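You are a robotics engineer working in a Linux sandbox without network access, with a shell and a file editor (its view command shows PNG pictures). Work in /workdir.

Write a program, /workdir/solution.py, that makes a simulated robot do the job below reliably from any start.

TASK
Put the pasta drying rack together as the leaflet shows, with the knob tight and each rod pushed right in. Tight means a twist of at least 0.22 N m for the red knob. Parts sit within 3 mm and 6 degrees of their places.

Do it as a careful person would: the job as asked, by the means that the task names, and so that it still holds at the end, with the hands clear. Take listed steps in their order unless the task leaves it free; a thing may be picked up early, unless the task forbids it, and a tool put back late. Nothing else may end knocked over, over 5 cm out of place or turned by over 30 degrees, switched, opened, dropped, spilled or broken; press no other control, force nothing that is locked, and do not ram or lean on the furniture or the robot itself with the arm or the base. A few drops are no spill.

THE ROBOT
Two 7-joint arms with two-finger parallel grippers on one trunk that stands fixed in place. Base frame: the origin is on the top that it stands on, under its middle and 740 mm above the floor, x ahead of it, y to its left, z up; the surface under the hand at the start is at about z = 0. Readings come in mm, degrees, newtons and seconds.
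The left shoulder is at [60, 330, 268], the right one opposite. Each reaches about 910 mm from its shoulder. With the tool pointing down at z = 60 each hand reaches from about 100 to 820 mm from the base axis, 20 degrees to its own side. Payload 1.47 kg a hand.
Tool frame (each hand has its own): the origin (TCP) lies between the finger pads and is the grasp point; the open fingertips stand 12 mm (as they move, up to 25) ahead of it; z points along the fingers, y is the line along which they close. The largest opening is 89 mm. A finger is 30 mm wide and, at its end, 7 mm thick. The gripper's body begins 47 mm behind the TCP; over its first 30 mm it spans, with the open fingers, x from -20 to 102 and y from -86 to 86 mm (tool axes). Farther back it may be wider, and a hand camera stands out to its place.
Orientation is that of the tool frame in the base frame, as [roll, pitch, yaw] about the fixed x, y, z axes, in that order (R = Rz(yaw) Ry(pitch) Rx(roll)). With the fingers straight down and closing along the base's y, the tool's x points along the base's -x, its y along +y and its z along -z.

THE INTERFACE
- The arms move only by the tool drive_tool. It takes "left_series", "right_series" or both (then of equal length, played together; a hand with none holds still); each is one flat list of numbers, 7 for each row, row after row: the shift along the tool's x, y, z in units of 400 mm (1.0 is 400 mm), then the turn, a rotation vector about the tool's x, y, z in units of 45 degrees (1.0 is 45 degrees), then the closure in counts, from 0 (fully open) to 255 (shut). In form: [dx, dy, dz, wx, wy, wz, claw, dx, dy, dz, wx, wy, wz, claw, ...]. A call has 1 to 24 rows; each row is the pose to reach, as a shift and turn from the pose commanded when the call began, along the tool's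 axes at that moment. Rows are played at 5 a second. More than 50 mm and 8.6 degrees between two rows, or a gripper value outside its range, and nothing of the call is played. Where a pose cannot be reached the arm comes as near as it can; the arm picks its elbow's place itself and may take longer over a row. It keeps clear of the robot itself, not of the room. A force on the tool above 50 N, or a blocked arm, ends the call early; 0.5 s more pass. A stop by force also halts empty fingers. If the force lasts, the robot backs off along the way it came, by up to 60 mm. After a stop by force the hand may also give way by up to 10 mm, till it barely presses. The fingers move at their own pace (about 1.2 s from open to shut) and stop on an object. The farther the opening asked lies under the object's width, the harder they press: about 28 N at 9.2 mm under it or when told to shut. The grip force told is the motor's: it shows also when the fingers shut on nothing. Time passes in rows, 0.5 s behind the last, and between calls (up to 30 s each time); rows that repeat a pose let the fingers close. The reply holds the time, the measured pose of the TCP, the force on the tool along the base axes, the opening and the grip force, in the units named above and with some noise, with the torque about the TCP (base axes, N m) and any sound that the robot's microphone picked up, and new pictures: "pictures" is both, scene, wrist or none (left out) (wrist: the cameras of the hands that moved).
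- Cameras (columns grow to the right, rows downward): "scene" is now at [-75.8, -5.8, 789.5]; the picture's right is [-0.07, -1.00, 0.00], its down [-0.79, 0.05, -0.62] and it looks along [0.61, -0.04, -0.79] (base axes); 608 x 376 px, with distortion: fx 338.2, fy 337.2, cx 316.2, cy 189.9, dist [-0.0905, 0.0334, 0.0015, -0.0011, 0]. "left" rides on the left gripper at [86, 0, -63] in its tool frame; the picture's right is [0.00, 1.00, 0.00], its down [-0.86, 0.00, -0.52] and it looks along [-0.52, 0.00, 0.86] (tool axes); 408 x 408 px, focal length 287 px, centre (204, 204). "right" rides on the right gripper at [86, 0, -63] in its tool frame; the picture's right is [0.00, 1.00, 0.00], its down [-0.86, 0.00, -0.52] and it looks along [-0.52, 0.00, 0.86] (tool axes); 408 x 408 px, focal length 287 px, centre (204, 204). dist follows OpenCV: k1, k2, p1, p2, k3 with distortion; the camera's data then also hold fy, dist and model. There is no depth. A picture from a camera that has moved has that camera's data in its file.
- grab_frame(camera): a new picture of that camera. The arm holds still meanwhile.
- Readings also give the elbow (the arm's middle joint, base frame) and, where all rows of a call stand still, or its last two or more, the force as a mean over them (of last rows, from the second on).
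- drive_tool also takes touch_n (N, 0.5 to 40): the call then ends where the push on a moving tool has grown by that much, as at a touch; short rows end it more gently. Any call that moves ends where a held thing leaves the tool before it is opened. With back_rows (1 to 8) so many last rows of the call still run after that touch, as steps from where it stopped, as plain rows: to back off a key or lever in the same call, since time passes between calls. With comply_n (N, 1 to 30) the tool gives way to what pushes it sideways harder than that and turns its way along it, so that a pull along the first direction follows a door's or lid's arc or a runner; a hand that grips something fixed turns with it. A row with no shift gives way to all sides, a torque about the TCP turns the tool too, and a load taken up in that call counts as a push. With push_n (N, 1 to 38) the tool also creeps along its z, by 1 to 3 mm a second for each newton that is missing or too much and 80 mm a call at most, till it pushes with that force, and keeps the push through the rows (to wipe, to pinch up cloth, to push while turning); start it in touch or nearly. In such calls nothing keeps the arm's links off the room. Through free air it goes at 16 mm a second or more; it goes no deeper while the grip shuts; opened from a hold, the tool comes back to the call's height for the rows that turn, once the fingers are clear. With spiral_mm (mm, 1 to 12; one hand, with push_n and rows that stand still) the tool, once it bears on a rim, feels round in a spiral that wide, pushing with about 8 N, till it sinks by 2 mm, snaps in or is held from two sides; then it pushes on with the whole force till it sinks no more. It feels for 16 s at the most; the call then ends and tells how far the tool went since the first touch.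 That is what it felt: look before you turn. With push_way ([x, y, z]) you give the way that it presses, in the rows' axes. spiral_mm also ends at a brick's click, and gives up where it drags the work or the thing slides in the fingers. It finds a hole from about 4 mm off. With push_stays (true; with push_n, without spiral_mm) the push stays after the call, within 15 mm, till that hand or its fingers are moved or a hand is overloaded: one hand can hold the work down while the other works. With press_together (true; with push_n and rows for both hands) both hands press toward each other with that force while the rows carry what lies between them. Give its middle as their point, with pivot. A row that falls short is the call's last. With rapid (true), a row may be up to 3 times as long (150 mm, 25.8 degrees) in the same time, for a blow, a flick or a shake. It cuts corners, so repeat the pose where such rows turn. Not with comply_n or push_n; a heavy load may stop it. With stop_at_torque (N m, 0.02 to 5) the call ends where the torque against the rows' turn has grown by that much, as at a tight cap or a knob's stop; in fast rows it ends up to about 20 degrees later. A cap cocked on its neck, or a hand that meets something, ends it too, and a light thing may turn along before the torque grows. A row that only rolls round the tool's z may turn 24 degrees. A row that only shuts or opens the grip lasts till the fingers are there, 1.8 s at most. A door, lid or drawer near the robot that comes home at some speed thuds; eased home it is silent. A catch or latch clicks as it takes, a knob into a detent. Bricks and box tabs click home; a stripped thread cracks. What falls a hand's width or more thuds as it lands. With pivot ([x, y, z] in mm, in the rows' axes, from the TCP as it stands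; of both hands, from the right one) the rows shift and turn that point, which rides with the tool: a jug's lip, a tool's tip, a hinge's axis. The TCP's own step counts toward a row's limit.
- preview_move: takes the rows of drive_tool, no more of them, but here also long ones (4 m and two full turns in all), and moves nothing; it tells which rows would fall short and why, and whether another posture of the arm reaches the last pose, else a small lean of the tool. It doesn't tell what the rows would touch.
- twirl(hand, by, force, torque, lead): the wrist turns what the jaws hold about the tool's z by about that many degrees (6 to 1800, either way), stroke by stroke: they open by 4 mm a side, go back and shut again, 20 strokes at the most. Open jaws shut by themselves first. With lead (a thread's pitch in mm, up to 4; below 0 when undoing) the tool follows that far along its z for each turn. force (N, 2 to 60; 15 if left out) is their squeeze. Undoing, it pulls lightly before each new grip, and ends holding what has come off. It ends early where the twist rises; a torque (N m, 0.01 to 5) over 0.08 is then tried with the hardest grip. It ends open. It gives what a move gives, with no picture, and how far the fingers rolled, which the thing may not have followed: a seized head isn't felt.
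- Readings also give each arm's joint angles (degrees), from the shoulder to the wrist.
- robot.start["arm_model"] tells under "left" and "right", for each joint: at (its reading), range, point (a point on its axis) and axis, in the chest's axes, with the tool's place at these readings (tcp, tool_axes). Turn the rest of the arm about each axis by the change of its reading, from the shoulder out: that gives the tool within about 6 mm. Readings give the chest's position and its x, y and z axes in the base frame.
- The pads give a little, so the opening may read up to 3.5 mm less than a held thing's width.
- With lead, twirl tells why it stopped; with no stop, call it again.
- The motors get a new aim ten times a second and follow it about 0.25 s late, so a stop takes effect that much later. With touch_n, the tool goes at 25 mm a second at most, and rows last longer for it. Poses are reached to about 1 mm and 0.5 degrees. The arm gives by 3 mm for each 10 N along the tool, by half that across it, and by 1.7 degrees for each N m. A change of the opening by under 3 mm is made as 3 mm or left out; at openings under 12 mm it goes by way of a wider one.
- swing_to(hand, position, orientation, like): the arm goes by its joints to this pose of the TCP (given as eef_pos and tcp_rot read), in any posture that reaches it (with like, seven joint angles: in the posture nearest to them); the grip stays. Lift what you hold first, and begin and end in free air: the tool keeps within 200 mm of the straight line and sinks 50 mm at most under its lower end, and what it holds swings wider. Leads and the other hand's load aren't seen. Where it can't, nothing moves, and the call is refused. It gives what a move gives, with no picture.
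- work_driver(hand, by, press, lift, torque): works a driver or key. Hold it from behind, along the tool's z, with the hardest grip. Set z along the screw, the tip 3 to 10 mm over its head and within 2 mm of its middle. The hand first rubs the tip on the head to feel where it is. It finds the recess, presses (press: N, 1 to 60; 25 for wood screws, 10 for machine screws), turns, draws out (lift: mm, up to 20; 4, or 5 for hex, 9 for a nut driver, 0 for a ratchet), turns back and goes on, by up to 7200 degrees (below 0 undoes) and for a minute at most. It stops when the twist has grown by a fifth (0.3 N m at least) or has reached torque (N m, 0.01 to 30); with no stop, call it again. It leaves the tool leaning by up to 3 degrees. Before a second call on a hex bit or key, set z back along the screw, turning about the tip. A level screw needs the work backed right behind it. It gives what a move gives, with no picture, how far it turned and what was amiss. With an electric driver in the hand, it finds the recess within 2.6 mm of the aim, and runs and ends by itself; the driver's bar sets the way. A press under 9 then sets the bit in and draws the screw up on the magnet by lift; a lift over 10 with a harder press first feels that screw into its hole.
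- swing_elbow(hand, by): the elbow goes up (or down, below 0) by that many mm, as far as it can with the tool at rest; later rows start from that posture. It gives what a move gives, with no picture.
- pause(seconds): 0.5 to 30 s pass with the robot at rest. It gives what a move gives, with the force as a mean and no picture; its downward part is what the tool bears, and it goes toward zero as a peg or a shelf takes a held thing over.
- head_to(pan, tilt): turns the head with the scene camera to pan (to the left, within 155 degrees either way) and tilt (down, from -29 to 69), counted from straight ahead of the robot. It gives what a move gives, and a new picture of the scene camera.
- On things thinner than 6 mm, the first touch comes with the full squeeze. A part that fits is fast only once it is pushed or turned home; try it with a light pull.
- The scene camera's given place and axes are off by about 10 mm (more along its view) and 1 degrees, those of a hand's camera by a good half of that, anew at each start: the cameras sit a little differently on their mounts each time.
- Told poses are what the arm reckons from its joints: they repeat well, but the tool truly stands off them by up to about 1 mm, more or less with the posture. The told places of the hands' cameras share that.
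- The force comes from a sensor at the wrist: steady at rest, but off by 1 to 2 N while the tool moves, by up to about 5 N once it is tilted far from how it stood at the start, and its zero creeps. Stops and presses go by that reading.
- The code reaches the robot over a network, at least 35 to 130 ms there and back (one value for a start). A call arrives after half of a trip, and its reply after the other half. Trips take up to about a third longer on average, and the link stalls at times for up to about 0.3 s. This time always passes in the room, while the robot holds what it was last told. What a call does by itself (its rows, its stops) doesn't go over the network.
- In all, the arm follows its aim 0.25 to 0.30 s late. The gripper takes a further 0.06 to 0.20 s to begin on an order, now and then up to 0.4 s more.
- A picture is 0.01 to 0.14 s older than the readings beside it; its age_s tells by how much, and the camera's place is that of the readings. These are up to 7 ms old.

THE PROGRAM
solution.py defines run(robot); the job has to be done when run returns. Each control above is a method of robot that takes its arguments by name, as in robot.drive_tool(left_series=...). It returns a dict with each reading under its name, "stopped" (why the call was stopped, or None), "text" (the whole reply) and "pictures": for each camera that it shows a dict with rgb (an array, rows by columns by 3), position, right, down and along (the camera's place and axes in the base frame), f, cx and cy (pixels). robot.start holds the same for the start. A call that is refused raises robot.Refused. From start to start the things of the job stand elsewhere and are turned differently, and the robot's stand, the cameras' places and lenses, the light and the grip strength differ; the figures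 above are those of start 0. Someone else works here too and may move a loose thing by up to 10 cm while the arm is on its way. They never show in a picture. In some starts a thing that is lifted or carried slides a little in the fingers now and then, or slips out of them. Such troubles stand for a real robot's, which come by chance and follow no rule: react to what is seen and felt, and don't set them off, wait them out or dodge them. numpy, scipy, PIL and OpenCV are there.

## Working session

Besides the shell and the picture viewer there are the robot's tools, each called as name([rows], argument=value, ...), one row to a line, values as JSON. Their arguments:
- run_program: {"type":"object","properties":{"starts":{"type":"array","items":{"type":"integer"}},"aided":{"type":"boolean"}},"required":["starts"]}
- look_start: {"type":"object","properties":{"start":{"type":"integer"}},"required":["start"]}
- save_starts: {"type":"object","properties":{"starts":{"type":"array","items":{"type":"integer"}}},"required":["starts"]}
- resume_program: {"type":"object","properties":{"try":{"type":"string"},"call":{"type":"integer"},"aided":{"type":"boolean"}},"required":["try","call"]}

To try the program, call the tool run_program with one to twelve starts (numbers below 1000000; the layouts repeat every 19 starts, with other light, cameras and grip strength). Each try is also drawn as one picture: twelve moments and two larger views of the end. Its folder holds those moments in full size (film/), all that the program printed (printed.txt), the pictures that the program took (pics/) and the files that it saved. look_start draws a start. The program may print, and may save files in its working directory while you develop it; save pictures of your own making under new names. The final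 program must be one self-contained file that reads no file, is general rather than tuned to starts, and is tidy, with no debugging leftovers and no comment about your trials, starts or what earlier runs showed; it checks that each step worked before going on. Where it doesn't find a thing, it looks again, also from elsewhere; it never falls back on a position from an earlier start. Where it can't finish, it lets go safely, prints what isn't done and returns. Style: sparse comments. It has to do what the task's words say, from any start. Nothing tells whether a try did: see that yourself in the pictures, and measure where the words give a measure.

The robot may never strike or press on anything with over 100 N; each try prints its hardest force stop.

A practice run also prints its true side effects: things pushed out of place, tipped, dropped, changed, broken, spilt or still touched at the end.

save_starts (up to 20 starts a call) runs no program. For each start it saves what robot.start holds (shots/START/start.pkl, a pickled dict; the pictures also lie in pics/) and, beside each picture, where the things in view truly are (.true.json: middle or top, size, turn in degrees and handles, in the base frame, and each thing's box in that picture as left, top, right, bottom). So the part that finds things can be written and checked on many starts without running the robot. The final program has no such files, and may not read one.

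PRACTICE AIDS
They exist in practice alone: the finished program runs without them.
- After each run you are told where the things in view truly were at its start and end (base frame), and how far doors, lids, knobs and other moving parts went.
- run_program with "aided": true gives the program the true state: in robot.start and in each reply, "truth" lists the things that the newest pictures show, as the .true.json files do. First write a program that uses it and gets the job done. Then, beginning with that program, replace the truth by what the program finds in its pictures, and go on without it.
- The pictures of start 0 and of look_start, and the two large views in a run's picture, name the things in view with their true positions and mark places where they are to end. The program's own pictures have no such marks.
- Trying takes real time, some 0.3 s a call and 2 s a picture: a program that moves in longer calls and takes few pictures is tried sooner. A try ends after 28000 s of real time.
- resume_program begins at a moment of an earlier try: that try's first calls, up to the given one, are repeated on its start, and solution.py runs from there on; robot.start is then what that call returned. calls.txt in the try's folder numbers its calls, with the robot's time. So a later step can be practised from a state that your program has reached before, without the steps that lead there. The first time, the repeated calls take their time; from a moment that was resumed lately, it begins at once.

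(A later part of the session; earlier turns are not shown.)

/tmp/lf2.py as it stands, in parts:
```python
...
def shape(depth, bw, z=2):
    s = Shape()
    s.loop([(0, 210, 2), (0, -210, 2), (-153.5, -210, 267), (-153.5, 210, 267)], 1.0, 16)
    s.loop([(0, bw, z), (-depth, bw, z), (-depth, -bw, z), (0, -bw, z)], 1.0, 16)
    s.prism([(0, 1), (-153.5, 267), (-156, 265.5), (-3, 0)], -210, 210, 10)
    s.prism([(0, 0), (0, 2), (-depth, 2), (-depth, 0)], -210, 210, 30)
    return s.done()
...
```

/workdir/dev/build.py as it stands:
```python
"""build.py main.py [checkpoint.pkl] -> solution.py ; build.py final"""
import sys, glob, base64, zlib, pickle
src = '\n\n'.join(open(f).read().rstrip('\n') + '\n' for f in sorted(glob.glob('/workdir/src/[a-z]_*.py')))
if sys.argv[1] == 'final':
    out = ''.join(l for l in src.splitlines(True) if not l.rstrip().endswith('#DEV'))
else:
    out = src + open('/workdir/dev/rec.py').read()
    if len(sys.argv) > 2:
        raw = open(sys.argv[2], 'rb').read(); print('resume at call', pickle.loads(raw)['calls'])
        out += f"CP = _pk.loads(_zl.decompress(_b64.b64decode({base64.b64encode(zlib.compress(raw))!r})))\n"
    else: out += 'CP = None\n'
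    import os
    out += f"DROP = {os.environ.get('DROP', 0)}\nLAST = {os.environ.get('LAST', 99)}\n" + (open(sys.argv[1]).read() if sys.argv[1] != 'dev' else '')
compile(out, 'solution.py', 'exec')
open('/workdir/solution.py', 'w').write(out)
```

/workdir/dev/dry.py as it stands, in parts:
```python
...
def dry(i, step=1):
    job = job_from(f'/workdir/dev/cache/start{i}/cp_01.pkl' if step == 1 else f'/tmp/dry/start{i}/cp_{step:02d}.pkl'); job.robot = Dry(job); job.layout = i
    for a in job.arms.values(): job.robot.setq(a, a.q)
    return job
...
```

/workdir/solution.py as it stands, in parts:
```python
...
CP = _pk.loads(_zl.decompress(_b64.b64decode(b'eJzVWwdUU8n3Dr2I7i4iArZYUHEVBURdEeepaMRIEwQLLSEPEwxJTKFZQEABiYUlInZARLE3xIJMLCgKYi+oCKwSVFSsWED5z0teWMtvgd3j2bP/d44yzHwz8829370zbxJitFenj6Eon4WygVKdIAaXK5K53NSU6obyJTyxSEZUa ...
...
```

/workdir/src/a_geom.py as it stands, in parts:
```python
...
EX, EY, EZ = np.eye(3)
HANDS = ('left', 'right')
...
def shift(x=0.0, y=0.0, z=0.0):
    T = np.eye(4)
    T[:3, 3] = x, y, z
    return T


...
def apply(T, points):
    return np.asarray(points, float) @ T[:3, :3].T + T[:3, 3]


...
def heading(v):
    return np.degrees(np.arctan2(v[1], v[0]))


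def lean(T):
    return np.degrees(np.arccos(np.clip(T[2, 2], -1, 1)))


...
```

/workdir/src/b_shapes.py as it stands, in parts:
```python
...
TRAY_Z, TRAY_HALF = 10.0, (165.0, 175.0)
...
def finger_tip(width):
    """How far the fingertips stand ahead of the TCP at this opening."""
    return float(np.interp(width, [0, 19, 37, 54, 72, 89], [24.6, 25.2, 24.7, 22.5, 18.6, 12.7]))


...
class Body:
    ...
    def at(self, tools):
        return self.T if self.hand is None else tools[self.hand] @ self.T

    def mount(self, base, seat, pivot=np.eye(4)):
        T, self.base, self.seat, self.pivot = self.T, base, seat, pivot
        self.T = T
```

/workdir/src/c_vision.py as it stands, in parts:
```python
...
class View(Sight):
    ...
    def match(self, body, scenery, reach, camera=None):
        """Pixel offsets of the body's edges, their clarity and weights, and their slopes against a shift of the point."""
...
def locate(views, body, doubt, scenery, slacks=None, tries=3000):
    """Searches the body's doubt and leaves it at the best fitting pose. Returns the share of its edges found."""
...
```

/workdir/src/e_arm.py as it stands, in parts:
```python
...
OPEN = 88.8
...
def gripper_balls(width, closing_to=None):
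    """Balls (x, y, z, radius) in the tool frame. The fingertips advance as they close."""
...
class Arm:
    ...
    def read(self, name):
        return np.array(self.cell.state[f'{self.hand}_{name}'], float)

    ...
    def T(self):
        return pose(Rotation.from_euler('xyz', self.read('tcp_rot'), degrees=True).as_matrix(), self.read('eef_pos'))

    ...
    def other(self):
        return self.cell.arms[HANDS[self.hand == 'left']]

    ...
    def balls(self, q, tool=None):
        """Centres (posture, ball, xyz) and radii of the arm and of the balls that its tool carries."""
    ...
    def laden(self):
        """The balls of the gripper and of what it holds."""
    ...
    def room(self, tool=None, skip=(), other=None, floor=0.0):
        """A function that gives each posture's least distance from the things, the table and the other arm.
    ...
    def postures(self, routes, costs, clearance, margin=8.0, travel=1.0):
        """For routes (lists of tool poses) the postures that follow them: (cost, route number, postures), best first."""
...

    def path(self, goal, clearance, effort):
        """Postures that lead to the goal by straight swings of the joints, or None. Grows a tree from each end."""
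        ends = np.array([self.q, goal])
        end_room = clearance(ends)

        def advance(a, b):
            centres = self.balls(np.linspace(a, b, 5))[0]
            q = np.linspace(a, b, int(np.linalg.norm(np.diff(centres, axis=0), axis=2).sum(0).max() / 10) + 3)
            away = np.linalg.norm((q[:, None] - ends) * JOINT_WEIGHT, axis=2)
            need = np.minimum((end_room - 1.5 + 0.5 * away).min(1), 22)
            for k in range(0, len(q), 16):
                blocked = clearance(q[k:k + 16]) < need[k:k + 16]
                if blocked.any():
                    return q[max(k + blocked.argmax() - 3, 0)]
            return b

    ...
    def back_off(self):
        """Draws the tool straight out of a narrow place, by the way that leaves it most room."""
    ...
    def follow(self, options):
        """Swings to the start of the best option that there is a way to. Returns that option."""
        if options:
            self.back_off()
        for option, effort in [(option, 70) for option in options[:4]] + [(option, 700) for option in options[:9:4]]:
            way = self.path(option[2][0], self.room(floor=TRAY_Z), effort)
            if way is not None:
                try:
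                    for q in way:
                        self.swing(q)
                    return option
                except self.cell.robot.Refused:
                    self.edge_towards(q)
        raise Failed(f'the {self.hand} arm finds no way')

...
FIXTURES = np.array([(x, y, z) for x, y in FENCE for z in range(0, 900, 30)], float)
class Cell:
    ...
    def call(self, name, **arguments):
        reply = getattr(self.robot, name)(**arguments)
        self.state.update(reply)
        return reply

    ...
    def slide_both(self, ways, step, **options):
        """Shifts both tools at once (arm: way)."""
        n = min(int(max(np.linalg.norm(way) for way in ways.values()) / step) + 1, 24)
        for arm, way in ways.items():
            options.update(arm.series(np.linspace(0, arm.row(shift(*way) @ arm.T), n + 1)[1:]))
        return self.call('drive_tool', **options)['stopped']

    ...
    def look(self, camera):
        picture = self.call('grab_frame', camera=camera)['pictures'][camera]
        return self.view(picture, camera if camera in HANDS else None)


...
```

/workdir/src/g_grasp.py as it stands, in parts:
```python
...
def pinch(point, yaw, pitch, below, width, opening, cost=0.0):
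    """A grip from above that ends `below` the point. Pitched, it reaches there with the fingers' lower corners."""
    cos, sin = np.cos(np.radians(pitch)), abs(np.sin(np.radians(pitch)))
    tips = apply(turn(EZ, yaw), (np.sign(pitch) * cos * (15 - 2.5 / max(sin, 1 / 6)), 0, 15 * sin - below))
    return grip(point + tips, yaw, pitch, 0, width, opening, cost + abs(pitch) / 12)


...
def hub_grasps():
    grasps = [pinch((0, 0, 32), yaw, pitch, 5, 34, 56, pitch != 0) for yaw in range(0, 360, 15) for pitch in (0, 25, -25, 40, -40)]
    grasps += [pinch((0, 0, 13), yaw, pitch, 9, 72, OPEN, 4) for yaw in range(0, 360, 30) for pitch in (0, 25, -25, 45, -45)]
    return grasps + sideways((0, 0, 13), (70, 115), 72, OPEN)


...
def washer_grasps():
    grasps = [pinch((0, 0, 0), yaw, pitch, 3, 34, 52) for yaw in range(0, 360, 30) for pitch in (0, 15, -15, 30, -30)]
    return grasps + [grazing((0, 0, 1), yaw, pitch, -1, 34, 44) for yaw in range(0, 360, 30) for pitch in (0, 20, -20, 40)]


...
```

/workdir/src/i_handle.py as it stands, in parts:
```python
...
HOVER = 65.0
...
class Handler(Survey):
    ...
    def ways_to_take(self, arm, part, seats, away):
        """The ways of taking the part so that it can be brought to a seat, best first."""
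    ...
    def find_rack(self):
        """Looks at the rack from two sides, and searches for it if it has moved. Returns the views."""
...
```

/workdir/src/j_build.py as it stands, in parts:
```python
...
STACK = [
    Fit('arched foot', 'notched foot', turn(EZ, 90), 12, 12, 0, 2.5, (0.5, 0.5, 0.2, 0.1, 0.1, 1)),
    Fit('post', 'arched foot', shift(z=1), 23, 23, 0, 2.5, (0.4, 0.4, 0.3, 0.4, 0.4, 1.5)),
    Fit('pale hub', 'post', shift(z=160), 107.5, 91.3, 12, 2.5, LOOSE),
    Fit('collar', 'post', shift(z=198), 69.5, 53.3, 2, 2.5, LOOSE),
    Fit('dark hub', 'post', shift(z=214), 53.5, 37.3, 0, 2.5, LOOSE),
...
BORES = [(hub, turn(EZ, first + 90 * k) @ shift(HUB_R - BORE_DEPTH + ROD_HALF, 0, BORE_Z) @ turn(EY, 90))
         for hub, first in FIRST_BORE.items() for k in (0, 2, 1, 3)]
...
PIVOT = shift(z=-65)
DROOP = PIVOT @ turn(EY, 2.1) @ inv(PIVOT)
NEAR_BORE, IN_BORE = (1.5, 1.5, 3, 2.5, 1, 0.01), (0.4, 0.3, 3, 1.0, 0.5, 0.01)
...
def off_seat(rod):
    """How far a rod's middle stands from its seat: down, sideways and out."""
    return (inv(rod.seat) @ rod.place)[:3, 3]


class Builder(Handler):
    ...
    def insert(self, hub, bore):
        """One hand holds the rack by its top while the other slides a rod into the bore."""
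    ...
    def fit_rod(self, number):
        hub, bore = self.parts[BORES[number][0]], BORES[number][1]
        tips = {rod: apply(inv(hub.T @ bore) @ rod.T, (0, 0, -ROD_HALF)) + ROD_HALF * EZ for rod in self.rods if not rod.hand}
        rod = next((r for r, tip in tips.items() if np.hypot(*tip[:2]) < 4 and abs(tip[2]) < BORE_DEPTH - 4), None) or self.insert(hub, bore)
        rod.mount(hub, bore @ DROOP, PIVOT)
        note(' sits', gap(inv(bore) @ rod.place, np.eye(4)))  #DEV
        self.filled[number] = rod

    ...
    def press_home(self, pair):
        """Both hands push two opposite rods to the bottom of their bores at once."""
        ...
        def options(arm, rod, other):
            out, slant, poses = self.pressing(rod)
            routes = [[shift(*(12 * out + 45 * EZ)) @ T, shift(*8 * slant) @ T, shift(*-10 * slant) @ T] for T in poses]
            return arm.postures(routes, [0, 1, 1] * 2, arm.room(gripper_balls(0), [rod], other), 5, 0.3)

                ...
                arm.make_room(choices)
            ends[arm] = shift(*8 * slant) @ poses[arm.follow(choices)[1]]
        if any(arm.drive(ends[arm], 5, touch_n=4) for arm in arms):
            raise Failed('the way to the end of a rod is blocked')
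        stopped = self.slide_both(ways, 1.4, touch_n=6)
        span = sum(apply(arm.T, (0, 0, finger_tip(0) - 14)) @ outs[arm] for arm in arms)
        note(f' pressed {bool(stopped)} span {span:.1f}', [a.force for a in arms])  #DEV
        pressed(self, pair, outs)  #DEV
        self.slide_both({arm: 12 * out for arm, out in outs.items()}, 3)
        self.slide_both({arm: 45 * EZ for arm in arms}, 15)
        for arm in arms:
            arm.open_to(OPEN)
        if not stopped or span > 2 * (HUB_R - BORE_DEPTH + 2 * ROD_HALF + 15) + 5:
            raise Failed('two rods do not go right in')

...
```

```bash
cd /workdir/dev; export OMP_NUM_THREADS=1; grep -h "take washer" ../runs/03[4-8]_start{13,32,51}/notes.txt 2>/dev/null| cut -c1-150; cat > /tmp/e.py <<'E'
import sys; sys.path.insert(0,'/workdir/dev')
from dry import *
def why(arm, q, tool=None, skip=()):
    C, R = arm.balls(np.atleast_2d(q), tool); R[:len(arm.chain.balls)] += 10; out = []
    for b in arm.cell.bodies:
        if b.hand == arm.hand or b in skip: continue
        d = cKDTree(apply(b.at(arm.cell.tools), b.shape.skin)).query(C[0])[0] - R; out.append((round(d.min(), 1), b.name, int(d.argmin()), float(R[d.argmin()])))
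    C2, R2 = arm.other.balls(arm.other.q, arm.other.laden()); d = cdist(C[0], C2[0]) - R[:, None] - R2 - 12
    out.append((round(d.min(), 1), 'other', np.unravel_index(d.argmin(), d.shape)))
    d = cKDTree(FIXTURES).query(C[0])[0] - R; out.append((round(d.min(), 1), 'fix', int(d.argmin())))
    return [tuple(map(str, o)) for o in sorted(out, key=lambda o: o[0])[:3]]
if __name__ == '__main__':
    job = dry(13, 7)
    part = job.parts['washer']; arm = job.arms['right']; gs = [g for g in part.grasps if not g.grazing]
    routes = [[part.T @ g.T @ shift(z=-HOVER), part.T @ g.T, shift(z=40) @ part.T @ g.T] for g in gs]
    for c, k, tr in arm.postures(routes, [g.cost for g in gs], lambda q: np.full(len(q), 50.), 1, 0.5)[:70:8]: print(f'{c:.1f}', k, tr[1].round(), why(arm, tr[1], gripper_balls(52, 34), [part]))
E
python3 /tmp/e.py 2>&1 | head -40
```

```text
[213 v61] take washer: right cost 8.7 w34 tilt 30 seen 0.80 [-0.78  0.08  0.09  0.01  0.07 -0.  ]
[220 v67] take washer: right cost 8.5 w34 tilt 30 seen 0.91 [-0.62  0.04  0.07  0.33 -0.29  0.01]
2.1 1 [12. 66. -3. 49. -1. 50. 11.] [('-21.3', 'leaflet', '2', '62.0'), ('5.8', 'tray', '53', '4.5'), ('19.1', 'pedestal', '53', '4.5')]
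2.5 6 [ -2.  70.  24.  46. -21.  54. -15.] [('-28.9', 'leaflet', '2', '62.0'), ('6.1', 'tray', '35', '4.5'), ('17.3', 'pedestal', '37', '4.5')]
3.1 39 [ 11.  57.  -3.  72.  30.  26. 135.] [('-11.0', 'leaflet', '2', '62.0'), ('6.8', 'tray', '59', '4.5'), ('17.0', 'pedestal', '41', '4.5')]
3.1 39 [ 17.  57. -12.  71.  42.  29. 130.] [('-9.2', 'leaflet', '2', '62.0'), ('6.8', 'tray', '59', '4.5'), ('17.0', 'pedestal', '41', '4.5')]
3.3 37 [ 25.  75. -46.  43.  55.  62. 141.] [('-34.3', 'leaflet', '3', '62.0'), ('6.1', 'tray', '59', '4.5'), ('17.3', 'pedestal', '57', '4.5')]
3.4 32 [  -7.   74.   46.   46.  -54.   60. -152.] [('-34.4', 'leaflet', '3', '62.0'), ('5.8', 'tray', '41', '4.5'), ('19.1', 'pedestal', '41', '4.5')]
3.8 44 [ 19.  69. -33.  52.  67.  60.  96.] [('-25.5', 'leaflet', '3', '62.0'), ('6.7', 'tray', '41', '4.5'), ('17.0', 'pedestal', '59', '4.5')]
4.4 56 [ 20.  77. -27.  32.  17.  63.  40.] [('-37.7', 'leaflet', '3', '62.0'), ('6.4', 'tray', '53', '4.5'), ('17.3', 'pedestal', '55', '4.5')]
5.9 13 [ 159.  -78. -123.   54.  -37.   49.  -47.] [('-35.9', 'leaflet', '13', '58.0'), ('6.7', 'tray', '53', '4.5'), ('17.0', 'pedestal', '35', '4.5')]
```

```bash
cd /workdir/dev; export OMP_NUM_THREADS=1; sed -i 's/for yaw in range(0, 360, 30) for pitch in (0, 15, -15, 30, -30)\]\n    return grasps + \[grazing((0, 0, 1)/X/' ../src/g_grasp.py; python3 - <<'E'
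p='/workdir/src/g_grasp.py'; s=open(p).read()
old="pinch((0, 0, 0), yaw, pitch, 3, 34, 52) for yaw in range(0, 360, 30) for pitch in (0, 15, -15, 30, -30)]"
new="pinch((0, 0, 0), yaw, pitch, 3, 34, 52) for yaw in range(0, 360, 20) for pitch in (0, 15, -15, 30, -30, 42, -42)]"
assert old in s; open(p,'w').write(s.replace(old,new))
E
cat > t_ways.py <<'E'
"""number of ways to take each stack part, per layout (needs /tmp/dry checkpoints)"""
from dry import *
for i in map(int, sys.argv[1:]):
    out = []
    for n, step in enumerate(STACK):
        job = dry(i, n + 2); part, base = job.parts[step.part], job.parts[step.base]; seats = [step.seat @ twin for twin in part.twins]
        w = [job.ways_to_take(arm, part, [shift(z=step.drop) @ base.T @ s for s in seats], (step.clear + 40 - step.drop) * EZ) for arm in job.arms.values()]
        best = min(w[0] + w[1], key=lambda w: w.cost)
        out.append(f'{part.name[:6]} {len(w[0])}+{len(w[1])} c{best.cost:.1f} t{180 - lean(best.lying @ best.grasp.T):.0f} j3 {best.track[0][2]:.0f}')
    print(i, ' | '.join(out), flush=True)
E
python3 t_ways.py 13 0 1 2 3 4 5 6 7 8 > /tmp/d1.txt 2>&1 & python3 t_ways.py 9 10 11 12 14 15 16 17 18 > /tmp/d2.txt 2>&1; wait; cat /tmp/d1.txt /tmp/d2.txt | cut -c1-230
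```

```text
13 arched 6+34 c3.4 t0 j3 -5 | post 30+52 c2.0 t35 j3 -26 | pale h 0+1 c9.8 t40 j3 -157 | collar 167+13 c3.7 t23 j3 10 | dark h 0+120 c4.4 t25 j3 -33 | washer 0+4 c7.5 t30 j3 -140 | knob 3+38 c5.3 t25 j3 -27
0 arched 23+50 c4.0 t0 j3 2 | post 38+58 c2.3 t35 j3 -1 | pale h 0+215 c3.5 t12 j3 -14 | collar 0+239 c4.1 t0 j3 -12 | dark h 94+235 c2.9 t0 j3 -11 | washer 0+237 c3.9 t0 j3 -11 | knob 3+229 c3.0 t1 j3 -7
1 arched 23+50 c4.1 t1 j3 -3 | post 38+53 c2.2 t35 j3 1 | pale h 0+223 c3.6 t0 j3 -16 | collar 115+234 c4.1 t2 j3 1 | dark h 94+234 c3.0 t0 j3 -12 | washer 0+238 c4.0 t1 j3 -0 | knob 1+216 c3.0 t1 j3 -1
2 arched 24+44 c4.1 t0 j3 -3 | post 40+57 c2.3 t35 j3 1 | pale h 0+183 c3.6 t0 j3 -20 | collar 0+190 c4.0 t1 j3 -11 | dark h 116+212 c2.9 t0 j3 -9 | washer 0+200 c3.9 t0 j3 -13 | knob 7+176 c3.0 t1 j3 2
3 arched 24+44 c4.2 t0 j3 -3 | post 40+63 c2.2 t35 j3 1 | pale h 0+207 c3.6 t0 j3 -15 | collar 169+229 c4.3 t1 j3 1 | dark h 122+226 c3.0 t0 j3 -10 | washer 0+226 c3.9 t0 j3 -0 | knob 8+198 c3.0 t1 j3 -2
4 arched 12+35 c2.8 t0 j3 -30 | post 40+55 c1.7 t35 j3 -6 | pale h 0+108 c3.0 t14 j3 -34 | collar 123+220 c2.7 t1 j3 -2 | dark h 10+189 c1.7 t0 j3 -13 | washer 0+178 c2.7 t0 j3 -18 | knob 0+186 c1.8 t0 j3 -1
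5 arched 24+50 c3.7 t0 j3 -31 | post 33+54 c2.2 t35 j3 -0 | pale h 0+223 c3.3 t0 j3 -14 | collar 173+233 c4.0 t15 j3 1 | dark h 86+236 c2.7 t0 j3 -10 | washer 0+237 c3.7 t0 j3 -3 | knob 0+226 c2.8 t1 j3 -1
6 arched 23+50 c4.1 t0 j3 -31 | post 40+57 c2.2 t35 j3 1 | pale h 0+223 c3.5 t0 j3 -16 | collar 105+203 c3.9 t1 j3 -3 | dark h 86+233 c2.9 t1 j3 -9 | washer 0+238 c4.0 t0 j3 -0 | knob 0+227 c3.1 t1 j3 -1
7 arched 24+50 c4.1 t0 j3 -31 | post 40+58 c2.1 t35 j3 -2 | pale h 0+222 c3.5 t0 j3 -16 | collar 0+239 c4.1 t0 j3 -7 | dark h 110+235 c2.9 t0 j3 -4 | washer 0+238 c3.9 t0 j3 -0 | knob 5+228 c3.0 t1 j3 -8
8 arched 12+48 c2.6 t0 j3 3 | post 24+53 c1.8 t36 j3 -1 | pale h 0+211 c1.7 t14 j3 -24 | collar 56+233 c2.3 t1 j3 -0 | dark h 0+223 c1.0 t0 j3 -11 | washer 0+234 c2.0 t0 j3 1 | knob 0+229 c1.1 t2 j3 0
9 arched 24+43 c4.1 t0 j3 -31 | post 38+57 c2.2 t35 j3 -2 | pale h 0+172 c3.5 t0 j3 -18 | collar 3+51 c4.7 t12 j3 -18 | dark h 121+209 c2.9 t0 j3 -15 | washer 0+198 c4.0 t0 j3 -12 | knob 8+192 c3.0 t0 j3 -8
10 arched 23+50 c4.2 t0 j3 -31 | post 37+58 c2.5 t25 j3 -3 | pale h 0+215 c3.9 t0 j3 7 | collar 170+221 c4.1 t1 j3 -1 | dark h 94+233 c3.1 t0 j3 -10 | washer 0+238 c4.0 t0 j3 -0 | knob 1+230 c3.2 t1 j3 -8
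11 arched 34+57 c5.5 t0 j3 3 | post 48+51 c2.2 t45 j3 13 | pale h 0+223 c6.4 t16 j3 9 | collar 162+197 c4.3 t1 j3 -4 | dark h 170+230 c5.8 t0 j3 8 | washer 31+233 c5.7 t0 j3 -1 | knob 61+215 c5.1 t2 j3 -6
12 arched 23+51 c3.9 t0 j3 2 | post 37+69 c2.2 t35 j3 1 | pale h 0+213 c3.4 t15 j3 -13 | collar 0+181 c4.5 t12 j3 -2 | dark h 90+233 c2.9 t0 j3 -10 | washer 0+238 c3.8 t0 j3 -15 | knob 13+228 c3.0 t1 j3 -6
14 arched 12+39 c2.6 t0 j3 -2 | post 34+47 c1.8 t35 j3 1 | pale h 0+153 c1.9 t0 j3 -44 | collar 127+212 c2.4 t1 j3 -4 | dark h 0+182 c1.2 t0 j3 -18 | washer 0+165 c2.1 t0 j3 -19 | knob 0+175 c1.3 t1 j3 -14
15 arched 12+50 c2.7 t0 j3 3 | post 31+58 c1.7 t35 j3 2 | pale h 0+217 c2.2 t0 j3 -22 | collar 0+236 c2.7 t0 j3 -9 | dark h 1+227 c1.6 t0 j3 -18 | washer 0+234 c2.6 t0 j3 1 | knob 0+231 c1.8 t2 j3 6
16 arched 30+42 c5.0 t0 j3 -0 | post 42+53 c3.1 t45 j3 11 | pale h 0+222 c4.4 t0 j3 -18 | collar 81+213 c5.0 t1 j3 -14 | dark h 165+233 c3.9 t0 j3 -21 | washer 21+237 c4.8 t0 j3 -1 | knob 41+220 c3.9 t2 j3 2
17 arched 18+53 c3.5 t0 j3 -2 | post 36+59 c1.6 t35 j3 1 | pale h 0+222 c3.0 t0 j3 -17 | collar 7+210 c3.4 t1 j3 -9 | dark h 29+232 c2.4 t0 j3 -16 | washer 0+237 c3.4 t0 j3 0 | knob 0+227 c2.6 t0 j3 -9
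18 arched 24+51 c3.6 t0 j3 2 | post 46+63 c2.2 t35 j3 -1 | pale h 0+224 c3.2 t0 j3 -15 | collar 181+235 c4.1 t16 j3 -1 | dark h 96+235 c2.5 t0 j3 -8 | washer 0+237 c3.5 t0 j3 -7 | knob 0+222 c2.6 t1 j3 -11
```

```bash
cd /workdir/dev; export OMP_NUM_THREADS=1; cat > /tmp/g.py <<'E'
import sys; sys.path.insert(0,'/workdir/dev')
from dry import *
def seeds_with(extra):
    def seeds(self, T):
        chain = self.chain
        aim = -chain.side * heading(T[:3, 3] - 200 * T[:3, 2] - chain.shoulder)
        shapes = [(0, 15, 0), (70, -25, -60), (120, -45, -95), (-25, 35, 30), (25, 30, -35)] + extra
        return np.array([self.q] + [(aim + a, b, c, 105, 0, 70, 0) for a, b, c in shapes])
    return seeds
print(dry(13,2).arms['right'].chain.low, dry(13,2).arms['right'].chain.high)
for extra in ([], [(160, -55, -155)], [(-160, -55, 155)], [(140,-55,-140)], [(-140,-55,140)], [(-60, 45, 70)], [(60,45,-70)]):
    Arm.seeds = seeds_with(extra); out = []
    for n in (2, 5):
        step = STACK[n]
        job = dry(13, n + 2); part, base = job.parts[step.part], job.parts[step.base]; seats = [step.seat @ twin for twin in part.twins]
        arm = job.arms['right']; w = job.ways_to_take(arm, part, [shift(z=step.drop) @ base.T @ s for s in seats], (step.clear + 40 - step.drop) * EZ)
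        best = w[0]; out.append(f'{part.name[:6]} {len(w)} c{best.cost:.1f} t{180 - lean(best.lying @ best.grasp.T):.0f} {best.track[1].round()} room {arm.room(gripper_balls(56, 34), [part], [])(best.track).min():.1f}')
    print(extra, *out)
E
python3 /tmp/g.py
```

```text
[-175. -116. -175.   -3. -175.  -95. -175.] [175. 118. 175. 181. 175. 178. 175.]
[] pale h 1 c9.8 t40 [ 166.  -64. -157.   66.  -52.   17.   34.] room 8.6 washer 4 c7.5 t30 [ 164.  -63. -144.   73.  -47.   27.   13.] room 6.5
[(160, -55, -155)] pale h 2 c9.8 t40 [ 166.  -64. -157.   66.  -52.   17.   34.] room 8.6 washer 9 c7.5 t30 [ 164.  -63. -144.   73.  -47.   27.   13.] room 6.5
[(-160, -55, 155)] pale h 1 c9.8 t40 [ 166.  -64. -157.   66.  -52.   17.   34.] room 8.6 washer 8 c7.5 t30 [ 164.  -63. -144.   73.  -47.   27.   13.] room 6.5
[(140, -55, -140)] pale h 1 c9.8 t40 [ 166.  -64. -157.   66.  -52.   17.   34.] room 8.6 washer 5 c7.5 t30 [ 164.  -63. -144.   73.  -47.   27.   13.] room 6.5
[(-140, -55, 140)] pale h 2 c9.8 t40 [ 166.  -64. -157.   66.  -52.   17.   34.] room 8.6 washer 9 c7.5 t30 [ 164.  -63. -144.   73.  -47.   27.   13.] room 6.5
[(-60, 45, 70)] pale h 1 c9.8 t40 [ 166.  -64. -157.   66.  -52.   17.   34.] room 8.6 washer 4 c7.5 t30 [ 164.  -63. -144.   73.  -47.   27.   13.] room 6.5
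[(60, 45, -70)] pale h 1 c9.8 t40 [ 166.  -64. -157.   66.  -52.   17.   34.] room 8.6 washer 4 c7.5 t30 [ 164.  -63. -144.   73.  -47.   27.   13.] room 6.5
```

```bash
cd /workdir/dev; export OMP_NUM_THREADS=1; cat > /tmp/g.py <<'E'
import sys; sys.path.insert(0,'/workdir/dev')
from dry import *
from e import why
step = STACK[2]
job = dry(13, 4); part, base = job.parts[step.part], job.parts[step.base]; seats = [step.seat @ twin for twin in part.twins]
print(part.T[:3,3], lean(part.T)); arm = job.arms['right']
for pitch in (25, 40, 50, 60, 70):
  for name, gs in (('boss', [pinch((0, 0, 32), yaw, k * pitch, 5, 34, 56, 1) for yaw in range(0, 360, 15) for k in (1, -1)]), ('rim', [pinch((0, 0, 13), yaw, k * pitch, 9, 72, OPEN, 4) for yaw in range(0, 360, 15) for k in (1, -1)])):
    part.grasps = gs
    w = job.ways_to_take(arm, part, [shift(z=step.drop) @ base.T @ s for s in seats], (step.clear + 40 - step.drop) * EZ)
    if not w: print(pitch, name, 0); continue
    best = w[0]; g = best.grasp
    print(pitch, name, f'{len(w)} c{best.cost:.1f} {best.track[1].round()} x_z {(best.lying @ g.T)[2,0]:.1f}', why(arm, best.track[1], gripper_balls(g.opening, g.width), [part])[:2])
E
cd /tmp; python3 /tmp/g.py
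```

```text
[ 875.6  -302.63    9.5 ] 0.30353257633282915
25 boss 0
25 rim 0
40 boss 1 c9.8 [ 166.  -64. -157.   66.  -52.   17.   34.] x_z 0.6 [('8.6', 'leaflet', '13', '58.0'), ('28.2', 'tray', '53', '4.5')]
40 rim 0
50 boss 2 c10.6 [ 165.  -63. -155.   68.   41.   14.  100.] x_z -0.8 [('9.4', 'leaflet', '13', '58.0'), ('11.5', 'tray', '73', '24.0')]
50 rim 0
60 boss 0
60 rim 0
70 boss 0
70 rim 0
```

```bash
cd /workdir/dev; export OMP_NUM_THREADS=1; sed -i 's/for yaw in range(0, 360, 15) for pitch in (0, 25, -25, 40, -40)\]$/for yaw in range(0, 360, 15) for pitch in (0, 25, -25, 40, -40, 48, -48)]/' ../src/g_grasp.py; grep -n "48, -48" ../src/g_grasp.py; cat > /tmp/f.py <<'E'
import sys; sys.path.insert(0,'/workdir/dev')
from dry import *
from e import why
job = dry(16, 15)
_f = Arm.follow
def f(self, options):
    if self.hand == 'right' and 'park' in [x.function for x in __import__('inspect').stack(0)[1:4]]:
        print(self.q, why(self, self.q)); self.back_off(); print(self.q, self.T[:3,3], why(self, self.q))
        print('leaflet', job.leaflet.T[:3,3], heading(job.leaflet.T[:3,0]))
        for o in options[:12]:
            q = np.linspace(self.q, o[2][0], 20); c = self.room(floor=TRAY_Z)(q); print(f'{o[0]:.1f}', o[2][0].round(), c.min().round(), why(self, q[c.argmin()])[:2])
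        raise SystemExit
    return _f(self, options)
Arm.follow = f
try: job.fit_rod(4)
except Failed as e: print(e)
E
cd /tmp; python3 /tmp/f.py 2>&1 | head -40
```

```text
46:    grasps = [pinch((0, 0, 32), yaw, pitch, 5, 34, 56, pitch != 0) for yaw in range(0, 360, 15) for pitch in (0, 25, -25, 40, -40, 48, -48)]
[ 7.47 35.06 25.63 67.59 28.88 92.64 73.61] [('21.1', 'leaflet', '1', '62.0'), ('26.1', 'knob', '53', '4.5'), ('41.7', 'washer', '59', '4.5')]
[ 7.47 35.06 25.63 67.59 28.88 92.64 73.61] [510.18  49.49 307.63] [('21.1', 'leaflet', '1', '62.0'), ('26.1', 'knob', '53', '4.5'), ('41.7', 'washer', '59', '4.5')]
leaflet [269.29  15.27   0.34] -3.4765868554647414
1.3 [-60. -28.  32. 111.  15.  94. 105.] 17.0 [('16.8', 'leaflet', '0', '62.0'), ('113.9', 'fix', '6')]
1.3 [-58. -28.  31. 111.  14.  94.  61.] 17.0 [('16.7', 'leaflet', '0', '62.0'), ('114.4', 'fix', '6')]
1.3 [-56. -27.  29. 111.  13.  93.  16.] 17.0 [('16.7', 'leaflet', '0', '62.0'), ('114.9', 'fix', '6')]
1.3 [-52. -26.  27. 111.  12.  93. -27.] 17.0 [('16.8', 'leaflet', '0', '62.0'), ('115.9', 'fix', '6')]
1.4 [-48. -26.  24. 111.  10.  93. -71.] 17.0 [('16.7', 'leaflet', '0', '62.0'), ('112.5', 'fix', '6')]
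1.5 [-63. -29.  34. 111.  16.  94. 148.] 17.0 [('16.7', 'leaflet', '0', '62.0'), ('118.1', 'fix', '6')]
1.5 [ -48.  -26.   24.  111.   10.   93. -116.] 17.0 [('16.7', 'leaflet', '0', '62.0'), ('112.5', 'fix', '6')]
1.5 [ -46.  -25.   23.  111.   10.   93. -115.] 17.0 [('16.7', 'leaflet', '0', '62.0'), ('112.9', 'fix', '6')]
2.0 [ -47.  -25.   23.  111.   10.   93. -160.] 17.0 [('16.7', 'leaflet', '0', '62.0'), ('112.8', 'fix', '6')]
2.0 [ 34. -15. -27.  90.  -7. 103.  97.] 21.0 [('21.1', 'leaflet', '1', '62.0'), ('26.1', 'knob', '53', '4.5')]
2.1 [ 39. -15. -30.  90.  -8. 103.  53.] 21.0 [('21.1', 'leaflet', '1', '62.0'), ('26.1', 'knob', '53', '4.5')]
2.1 [ 41. -16. -32.  90.  -9. 103.  98.] 21.0 [('21.1', 'leaflet', '1', '62.0'), ('26.1', 'knob', '53', '4.5')]
```

```bash
cd /workdir/dev; python3 - <<'E'
p='/workdir/src/e_arm.py'; s=open(p).read()
s=s.replace('''    def path(self, goal, clearance, effort):
        """Postures that lead to the goal by straight swings of the joints, or None. Grows a tree from each end."""
''','''    def path(self, goal, clearance, berth, effort):
        """Postures that lead to the goal by straight swings of the joints, or None. Grows a tree from each end."""
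''')
s=s.replace("need = np.minimum((end_room - 1.5 + 0.5 * away).min(1), 22)","need = np.minimum((end_room - 1.5 + 0.5 * away).min(1), berth)")
old=s[s.index("        for option, effort in [(option, 70)"):s.index("            if way is not None:")]
new='''        for option, *search in [(o, 22, 70) for o in options[:4]] + [(o, 13, 500) for o in options[:1] + options[4:21:8]]:
            way = self.path(option[2][0], self.room(floor=TRAY_Z), *search)
'''
s=s.replace(old,new); open(p,'w').write(s)
E
ls *.py | tr '\n' ' '; grep -h -i "push\|span" ../runs/032_start*/notes.txt | cut -c1-200 | head -30; cat m4.py 2>/dev/null | head -60
```

```text
armfit.py base.py build.py depth.py dry.py eng.py finds.py lg.py lib.py lint.py m1.py m2.py m3.py m4.py m5.py m6.py measure.py mkcp.py ov.py rec.py replay.py rodtrace.py sheet.py show.py swivel.py swivel2.py t1.py t2.py t_bore.py t_bore2.py t_cal.py t_col.py t_dbg.py t_fall.py t_find.py t_grip.py t_grip2.py t_grip3.py t_leaf.py t_meas.py t_ref.py t_ref2.py t_ref3.py t_ref4.py t_ref5.py t_rods.py t_row.py t_sw.py t_sw2.py t_tray.py t_ways.py t_yaw.py yawtrace.py def run(robot):
    job = Builder(robot)
    L = [v for n, v in CP['bodies'] if n == 'leaflet'][0]
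    job.leaflet.T = L.get('T', L.get('place')); job.add(job.leaflet)
    arm = job.arms['left']; arm.open_to(0); job.arms['right'].park()
    T = job.leaflet.T
    for name, y, way in (('top', 150, (0, 0, -1)), ('slope', 150, unit((155, 0, -255))), ('end', 215, (0, -1, 0)), ('front', 150, unit((-255, 0, -155)))):
        way = T[:3, :3] @ way
        spot = apply(T, (-156, y, 255)) if name in ('top', 'slope') else apply(T, (-145, y, 240))
        z = way if name != 'end' else unit(way)
        poses = []
        for roll in range(0, 360, 45):
            x = unit(np.cross(z, (0.3, 0.2, 0.9) if abs(z[2]) < 0.9 else EY)); R = np.column_stack([x, np.cross(z, x), z])
            poses.append(pose(R, spot - 70 * z) @ turn(EZ, roll))
        try: arm.go(poses, np.zeros(8), 10)
        except Failed as e: print(name, e); continue
        s = arm.slide(60 * arm.T[:3, 2], 1.5, touch_n=2)
        print(name, s, 'tip in leaflet frame', apply(inv(T) @ arm.T, (0, 0, finger_tip(0))), (inv(T) @ arm.T)[:3, 0], arm.force)
        arm.slide(-50 * arm.T[:3, 2])
```

```bash
cd /workdir/dev; cat > m7.py <<'E'
exec(open('/workdir/dev/m6.py').read()) if False else None
_restore = restore
def restore(cls, robot, d):
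    job = _restore(cls, robot, d)
    for k, rod in job.filled.items(): rod.mount(rod.base, BORES[k][1] @ DROOP, PIVOT)
    return job
def pressed(job, pair, outs):
    arms = list(outs)
    def tell(tag):
        job.call('pause', seconds=1)
        span = sum(apply(arm.T, (0, 0, finger_tip(0) - 14)) @ outs[arm] for arm in arms)
        f = [a.force @ outs[a] for a in arms]
        print(tag, f'span {span:.2f}', np.array(f), [a.force for a in arms], job.state.get('stopped'))
        return np.mean(f)
    def truth(tag):
        T = [t for h in HANDS for t in job.look(h).truth]
        h = [t for t in T if t['name'] == 'pale hub']
        for rod in pair:
            c = [t for t in T if t['name'] == 'drying rod' and np.linalg.norm(t['centre'] - rod.T[:3, 3]) < 15]
            if c and h: print('  ', tag, c[0]['centre'], h[0]['centre'], {k: v for k, v in c[0].items() if k not in ('name', 'centre', 'box', 'size')})
    tell('touch')
    job.slide_both({a: -1.5 * outs[a] + 2.5 * EZ for a in arms}, 1.5); tell('up1')
    job.slide_both({a: -0.3 * outs[a] + 2.5 * EZ for a in arms}, 1.5); tell('up2'); truth('lifted')
    for k in range(9):
        job.slide_both({a: -1.3 * outs[a] for a in arms}, 1.5)
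        if tell(f'push{k}') > 38: break
    truth('pushed')
def run(robot):
    job = restore(Builder, robot, CP)
    for k in (4, 5, 6, 7): job.bodies.remove(job.filled[k]) if k in (5, 7) else None
    views = job.find_rack()
    for k in (0, 2):
        pair = job.filled[k], job.filled[k + 1]
        for rod in pair: print(locate(views, rod, NEAR_BORE, job.bodies, [(0.5, 0.1)] * len(views), 1000), off_seat(rod))
        try: job.press_home(pair)
        except Failed as e: print(e)
        views = job.find_rack()
        print([t['centre'] for t in views[0].truth if t['name'] in ('drying rod', 'pale hub')])
E
sed -i 1d m7.py; python3 build.py m7.py ../runs/038_start51/cp_19.pkl
```

```text
resume at call 726
```

resume_program(try="038_start51", call=726, aided=true)

```text
start 51: the program crashed; ended at 1645 s after 66 calls; force stops 0; side effects: none; picture: runs/041_start51/film.png
truly, at the start (base frame, mm): notched foot middle [465.0, -29.0, 12.0], turned -112.0 degrees; arched foot middle [614.0, -348.0, 22.0], turned 135.0 degrees; rack post middle [654.0, -281.0, 35.0], turned -135.0 degrees; pale hub middle [875.0, -304.0, 29.0], turned 1.0 degrees; drying rod middle [381.0, 229.0, 27.0], turned 45.0 degrees; drying rod middle [354.0, 202.0, 27.0], turned 45.0 degrees; drying rod middle [327.0, 175.0, 27.0], turned 45.0 degrees; drying rod middle [300.0, 148.0, 27.0], turned 45.0 degrees; red collar middle [686.0, -3.0, 14.0], turned -87.0 degrees; dark hub middle [727.0, -228.0, 29.0], turned 135.0 degrees; drying rod middle [273.0, 122.0, 27.0], turned 45.0 degrees; drying rod middle [246.0, 95.0, 27.0], turned 45.0 degrees; drying rod middle [219.0, 68.0, 27.0], turned 45.0 degrees; drying rod middle [192.0, 41.0, 27.0], turned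 45.0 degrees; brass washer middle [819.0, -199.0, 19.0], turned 135.0 degrees; red knob middle [755.0, -136.0, 26.0], turned 135.0 degrees
truly, at the end (base frame, mm): notched foot middle [505.0, -6.0, 12.0], turned -92.0 degrees; arched foot middle [505.0, -6.0, 12.0], turned 177.0 degrees; rack post middle [506.0, -47.0, 83.0], turned 94.0 degrees; pale hub middle [469.0, -66.0, 101.0], turned 95.0 degrees; drying rod middle [467.0, 6.0, 154.0], turned 39.0 degrees; drying rod middle [419.0, -16.0, 45.0], turned -18.0 degrees; drying rod middle [528.0, -110.0, 154.0], turned 17.0 degrees; drying rod middle [342.0, 36.0, 15.0], turned 151.0 degrees; red collar middle [447.0, -78.0, 112.0], turned 139.0 degrees; dark hub middle [425.0, -89.0, 122.0], turned 139.0 degrees; drying rod middle [375.0, -24.0, 11.0], turned 12.0 degrees; drying rod middle [616.0, 103.0, 5.0], turned -72.0 degrees; drying rod middle [537.0, -181.0, 15.0], turned -133.0 degrees; drying rod middle [481.0, -136.0, 45.0], turned 15.0 degrees; brass washer middle [409.0, -97.0, 130.0], turned 119.0 degrees; red knob middle [395.0, -104.0, 137.0], turned 136.0 degrees
30430488 [-0.27 -1.39  0.47]
0.7526000710952628 [ 0.18 -2.96  0.43]
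touch span 358.19 [3.9 2.8] [array([ 0.7,  3.9, -1.2]), array([-0.4, -2.8,  0.8])] None
up1 span 358.13 [5.9 4.8] [array([ 0.8,  5.9, -1.7]), array([-0.2, -4.8,  0.1])] None
up2 span 357.73 [6.19 4.79] [array([ 0.9,  6.2, -1.8]), array([-0.9, -4.8, -0.2])] None
   lifted [506.0, 84.0, 174.0] [504.0, -6.0, 180.0] {'yaw': -179.0, 'tilt': 89, 'foot_top_z': [167.0, 180.0]}
   lifted [502.0, -95.0, 174.0] [504.0, -6.0, 180.0] {'yaw': 0.0, 'tilt': 90, 'foot_top_z': [167.0, 180.0]}
push0 span 357.77 [8.19 7.2 ] [array([ 1. ,  8.2, -1.7]), array([-0.5, -7.2, -0.1])] None
push1 span 357.58 [9.8 9. ] [array([ 0.8,  9.8, -1.2]), array([-0.8, -9. , -0.1])] None
push2 span 357.50 [11.5 10.7] [array([ 0.8, 11.5, -1.4]), array([ -0.7, -10.7,   0.2])] None
push3 span 357.52 [12.99 11.7 ] [array([ 1.1, 13. , -1.4]), array([ -0.7, -11.7,   0.3])] None
push4 span 357.45 [16.1 14.9] [array([ 0.5, 16.1, -1.6]), array([ -0.4, -14.9,   0.6])] None
push5 span 357.29 [17.69 17.09] [array([ 0.8, 17.7, -1.6]), array([ -1. , -17.1,   0. ])] None
push6 span 357.19 [19.9  18.79] [array([ 0.7, 19.9, -1.3]), array([ -0.8, -18.8,   0.4])] None
push7 span 357.12 [22.   19.99] [array([ 0.7, 22. , -1.2]), array([ -1.2, -20. ,   0.5])] None
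push8 span 357.06 [23.99 22.59] [array([ 1. , 24. , -1.2]), array([ -1.2, -22.6,   0.7])] None
   pushed [508.0, 84.0, 173.0] [505.0, -5.0, 180.0] {'yaw': -179.0, 'tilt': 89, 'foot_top_z': [166.0, 180.0]}
   pushed [503.0, -95.0, 173.0] [505.0, -5.0, 180.0] {'yaw': 1.0, 'tilt': 89, 'foot_top_z': [166.0, 180.0]}
Traceback (most recent call last):
  File "solution.py", line 1849, in find_rack
    self.measure(views)
    ~~~~~~~~~~~~^^^^^^^
  File "solution.py", line 1762, in measure
    raise Failed('the rack is not where it was')
<run_path>.Failed: the rack is not where it was

During handling of the above exception, another exception occurred:

Traceback (most recent call last):
  File "solution.py", line 2436, in run
    views = job.find_rack()
  File "solution.py", line 1855, in find_rack
    self.measure(views)
    ~~~~~~~~~~~~^^^^^^^
  File "solution.py", line 1762, in measure
    raise Failed('the rack is not where it was')
<run_path>.Failed: the rack is not where it was
```

```bash
cd /workdir/runs/041_start51; cut -c1-160 notes.txt | grep -v "notc 0" | head; python3 - <<'E'
import re
t=open('log.txt').read(); blocks=re.split(r'\n(?=\d+ [a-z_]+ \{)',t)
for b in blocks[-32:-18]:
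    print(b.split('\n')[0], *[l.split(': ')[1] for l in b.split('\n') if re.match(r'(left|right)_(eef_pos|contact_force)',l)], *[l[:80] for l in b.split('\n') if 'sound' in l or 'heard' in l])
E
```

```text
[739 v2]  pressed True span 358.2 [array([ 0.9,  2.6, -1.7]), array([-0.7, -1.6, -0.3])]
[769 v6]    ! drive_tool heard: thud, thud, thud
[783 v10] find notched foot at [504.26  -5.31   0.  ] 0.00
[788 v12] find notched foot at [639.33 -99.57  -0.61] 0.67 [505.51  -4.44   1.07] [ 0. -0.  1.]
[788 v12]  closely 0.66 [ 0.2  -0.01 -0.33  0.   -0.06  0.  ]
761 drive_tool {} v4 [507.8, 173.2, 184.8] [0.7, 21.8, -1.6] [499.9, -183.7, 183.7] [-1.2, -20.1, 0.4]
762 pause {'seconds': 1} v4 [507.8, 173.2, 184.8] [0.7, 22.0, -1.2] [499.8, -183.7, 183.7] [-1.2, -20.0, 0.5]
763 drive_tool {} v4 [507.8, 173.5, 185.0] [1.0, 23.7, -1.3] [499.9, -183.3, 183.3] [-1.4, -22.7, 0.7]
764 pause {'seconds': 1} v4 [507.8, 173.5, 185.1] [1.0, 24.0, -1.2] [499.8, -183.3, 183.3] [-1.2, -22.6, 0.7]
765 grab_frame {'camera': 'left'} v4
766 grab_frame {'camera': 'right'} v5
767 drive_tool {} v6 [506.4, 174.0, 185.6] [0.8, 5.8, -1.6] [499.8, -184.2, 185.0] [-0.6, -4.5, 0.0]
768 drive_tool {} v6 [505.5, 174.5, 229.9] [0.7, 5.7, -3.2] [499.1, -183.9, 228.5] [-0.4, -4.0, -1.9]
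769 drive_tool {} v6 [505.5, 172.6, 230.8] [0.8, 1.6, -1.4] [499.2, -181.8, 230.0] [-0.6, 0.2, -0.1] heard: thud, thud, thud
770 drive_tool {} v6 [505.5, 172.6, 230.8] [0.8, 1.5, -1.7] [499.2, -181.8, 229.9] [-0.7, 0.2, 0.0]
771 swing_to {'hand': 'left', 'position': [505.96191464866814, 172.5990133564577, 311.1724302629731], 'orientation': [-179.90145652355238, -0.0073909273992223325, 90.55017772879152], 'like': [24.661253327759063, -1.2140567385754844, -5.177340267258299, 104.60340136635092, -0.08611948039331879, 76.70277255589995, 110.04962602555953]} v6 [505.5, 172.7, 311.8] [0.7, 1.5, -1.9] [499.2, -181.8, 229.9] [-0.4, 0.1, 0.0]
772 swing_to {'hand': 'left', 'position': [349.26428156225427, 23.44904619561423, 310.49566787198864], 'orientation': [-179.99999999999991, 23.800000000000008, 169.4844333858251], 'like': [58.64251217864532, -24.85688871329018, -3.9750008494563076, 133.67729416452684, -22.034494579492957, 55.56904546748849, -125.66514861126207]} v6 [349.2, 23.1, 310.5] [0.6, 1.5, -0.3] [499.2, -181.8, 229.9] [-0.3, 0.1, 0.1]
773 grab_frame {'camera': 'left'} v6
774 swing_to {'hand': 'right', 'position': [502.8324552553343, -162.94720132465488, 310.4956678719881], 'orientation': [179.99999999999994, 23.800000000000022, -90.51556661417493], 'like': [15.515927976851144, -5.949648312134797, -5.153395577803938, 113.56794328743136, 24.453298261899867, 69.44307521747801, 92.77843263757268]} v7 [349.3, 23.1, 310.6] [0.5, 1.4, -0.4] [503.0, -162.8, 310.6] [-0.2, 0.4, 0.1]
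```

```bash
cd /workdir/dev; python3 - <<'E'
p='/workdir/src/j_build.py'; s=open(p).read()
s=s.replace("shift(*(12 * out + 45 * EZ)) @ T","shift(*(20 * out + 45 * EZ)) @ T").replace("self.slide_both({arm: 12 * out for arm, out in outs.items()}, 3)","self.slide_both({arm: 20 * out for arm, out in outs.items()}, 4)")
open(p,'w').write(s)
p='m7.py'; s=open(p).read()
s=s.replace("""    for k in range(9):
        job.slide_both({a: -1.3 * outs[a] for a in arms}, 1.5)
        if tell(f'push{k}') > 38: break
    truth('pushed')
""","""    gone = 0
    for k in range(12):
        job.slide_both({a: -3 * outs[a] + (0.15 * EZ) for a in arms}, 1.5); gone += 3
        if tell(f'push{k}') > 41 or job.state.get('stopped'): break
    truth('pushed')
    job.slide_both({a: gone * outs[a] for a in arms}, 2); tell('back')
""")
open(p,'w').write(s)
E
python3 build.py m7.py ../runs/038_start51/cp_19.pkl
```

```text
resume at call 726
```

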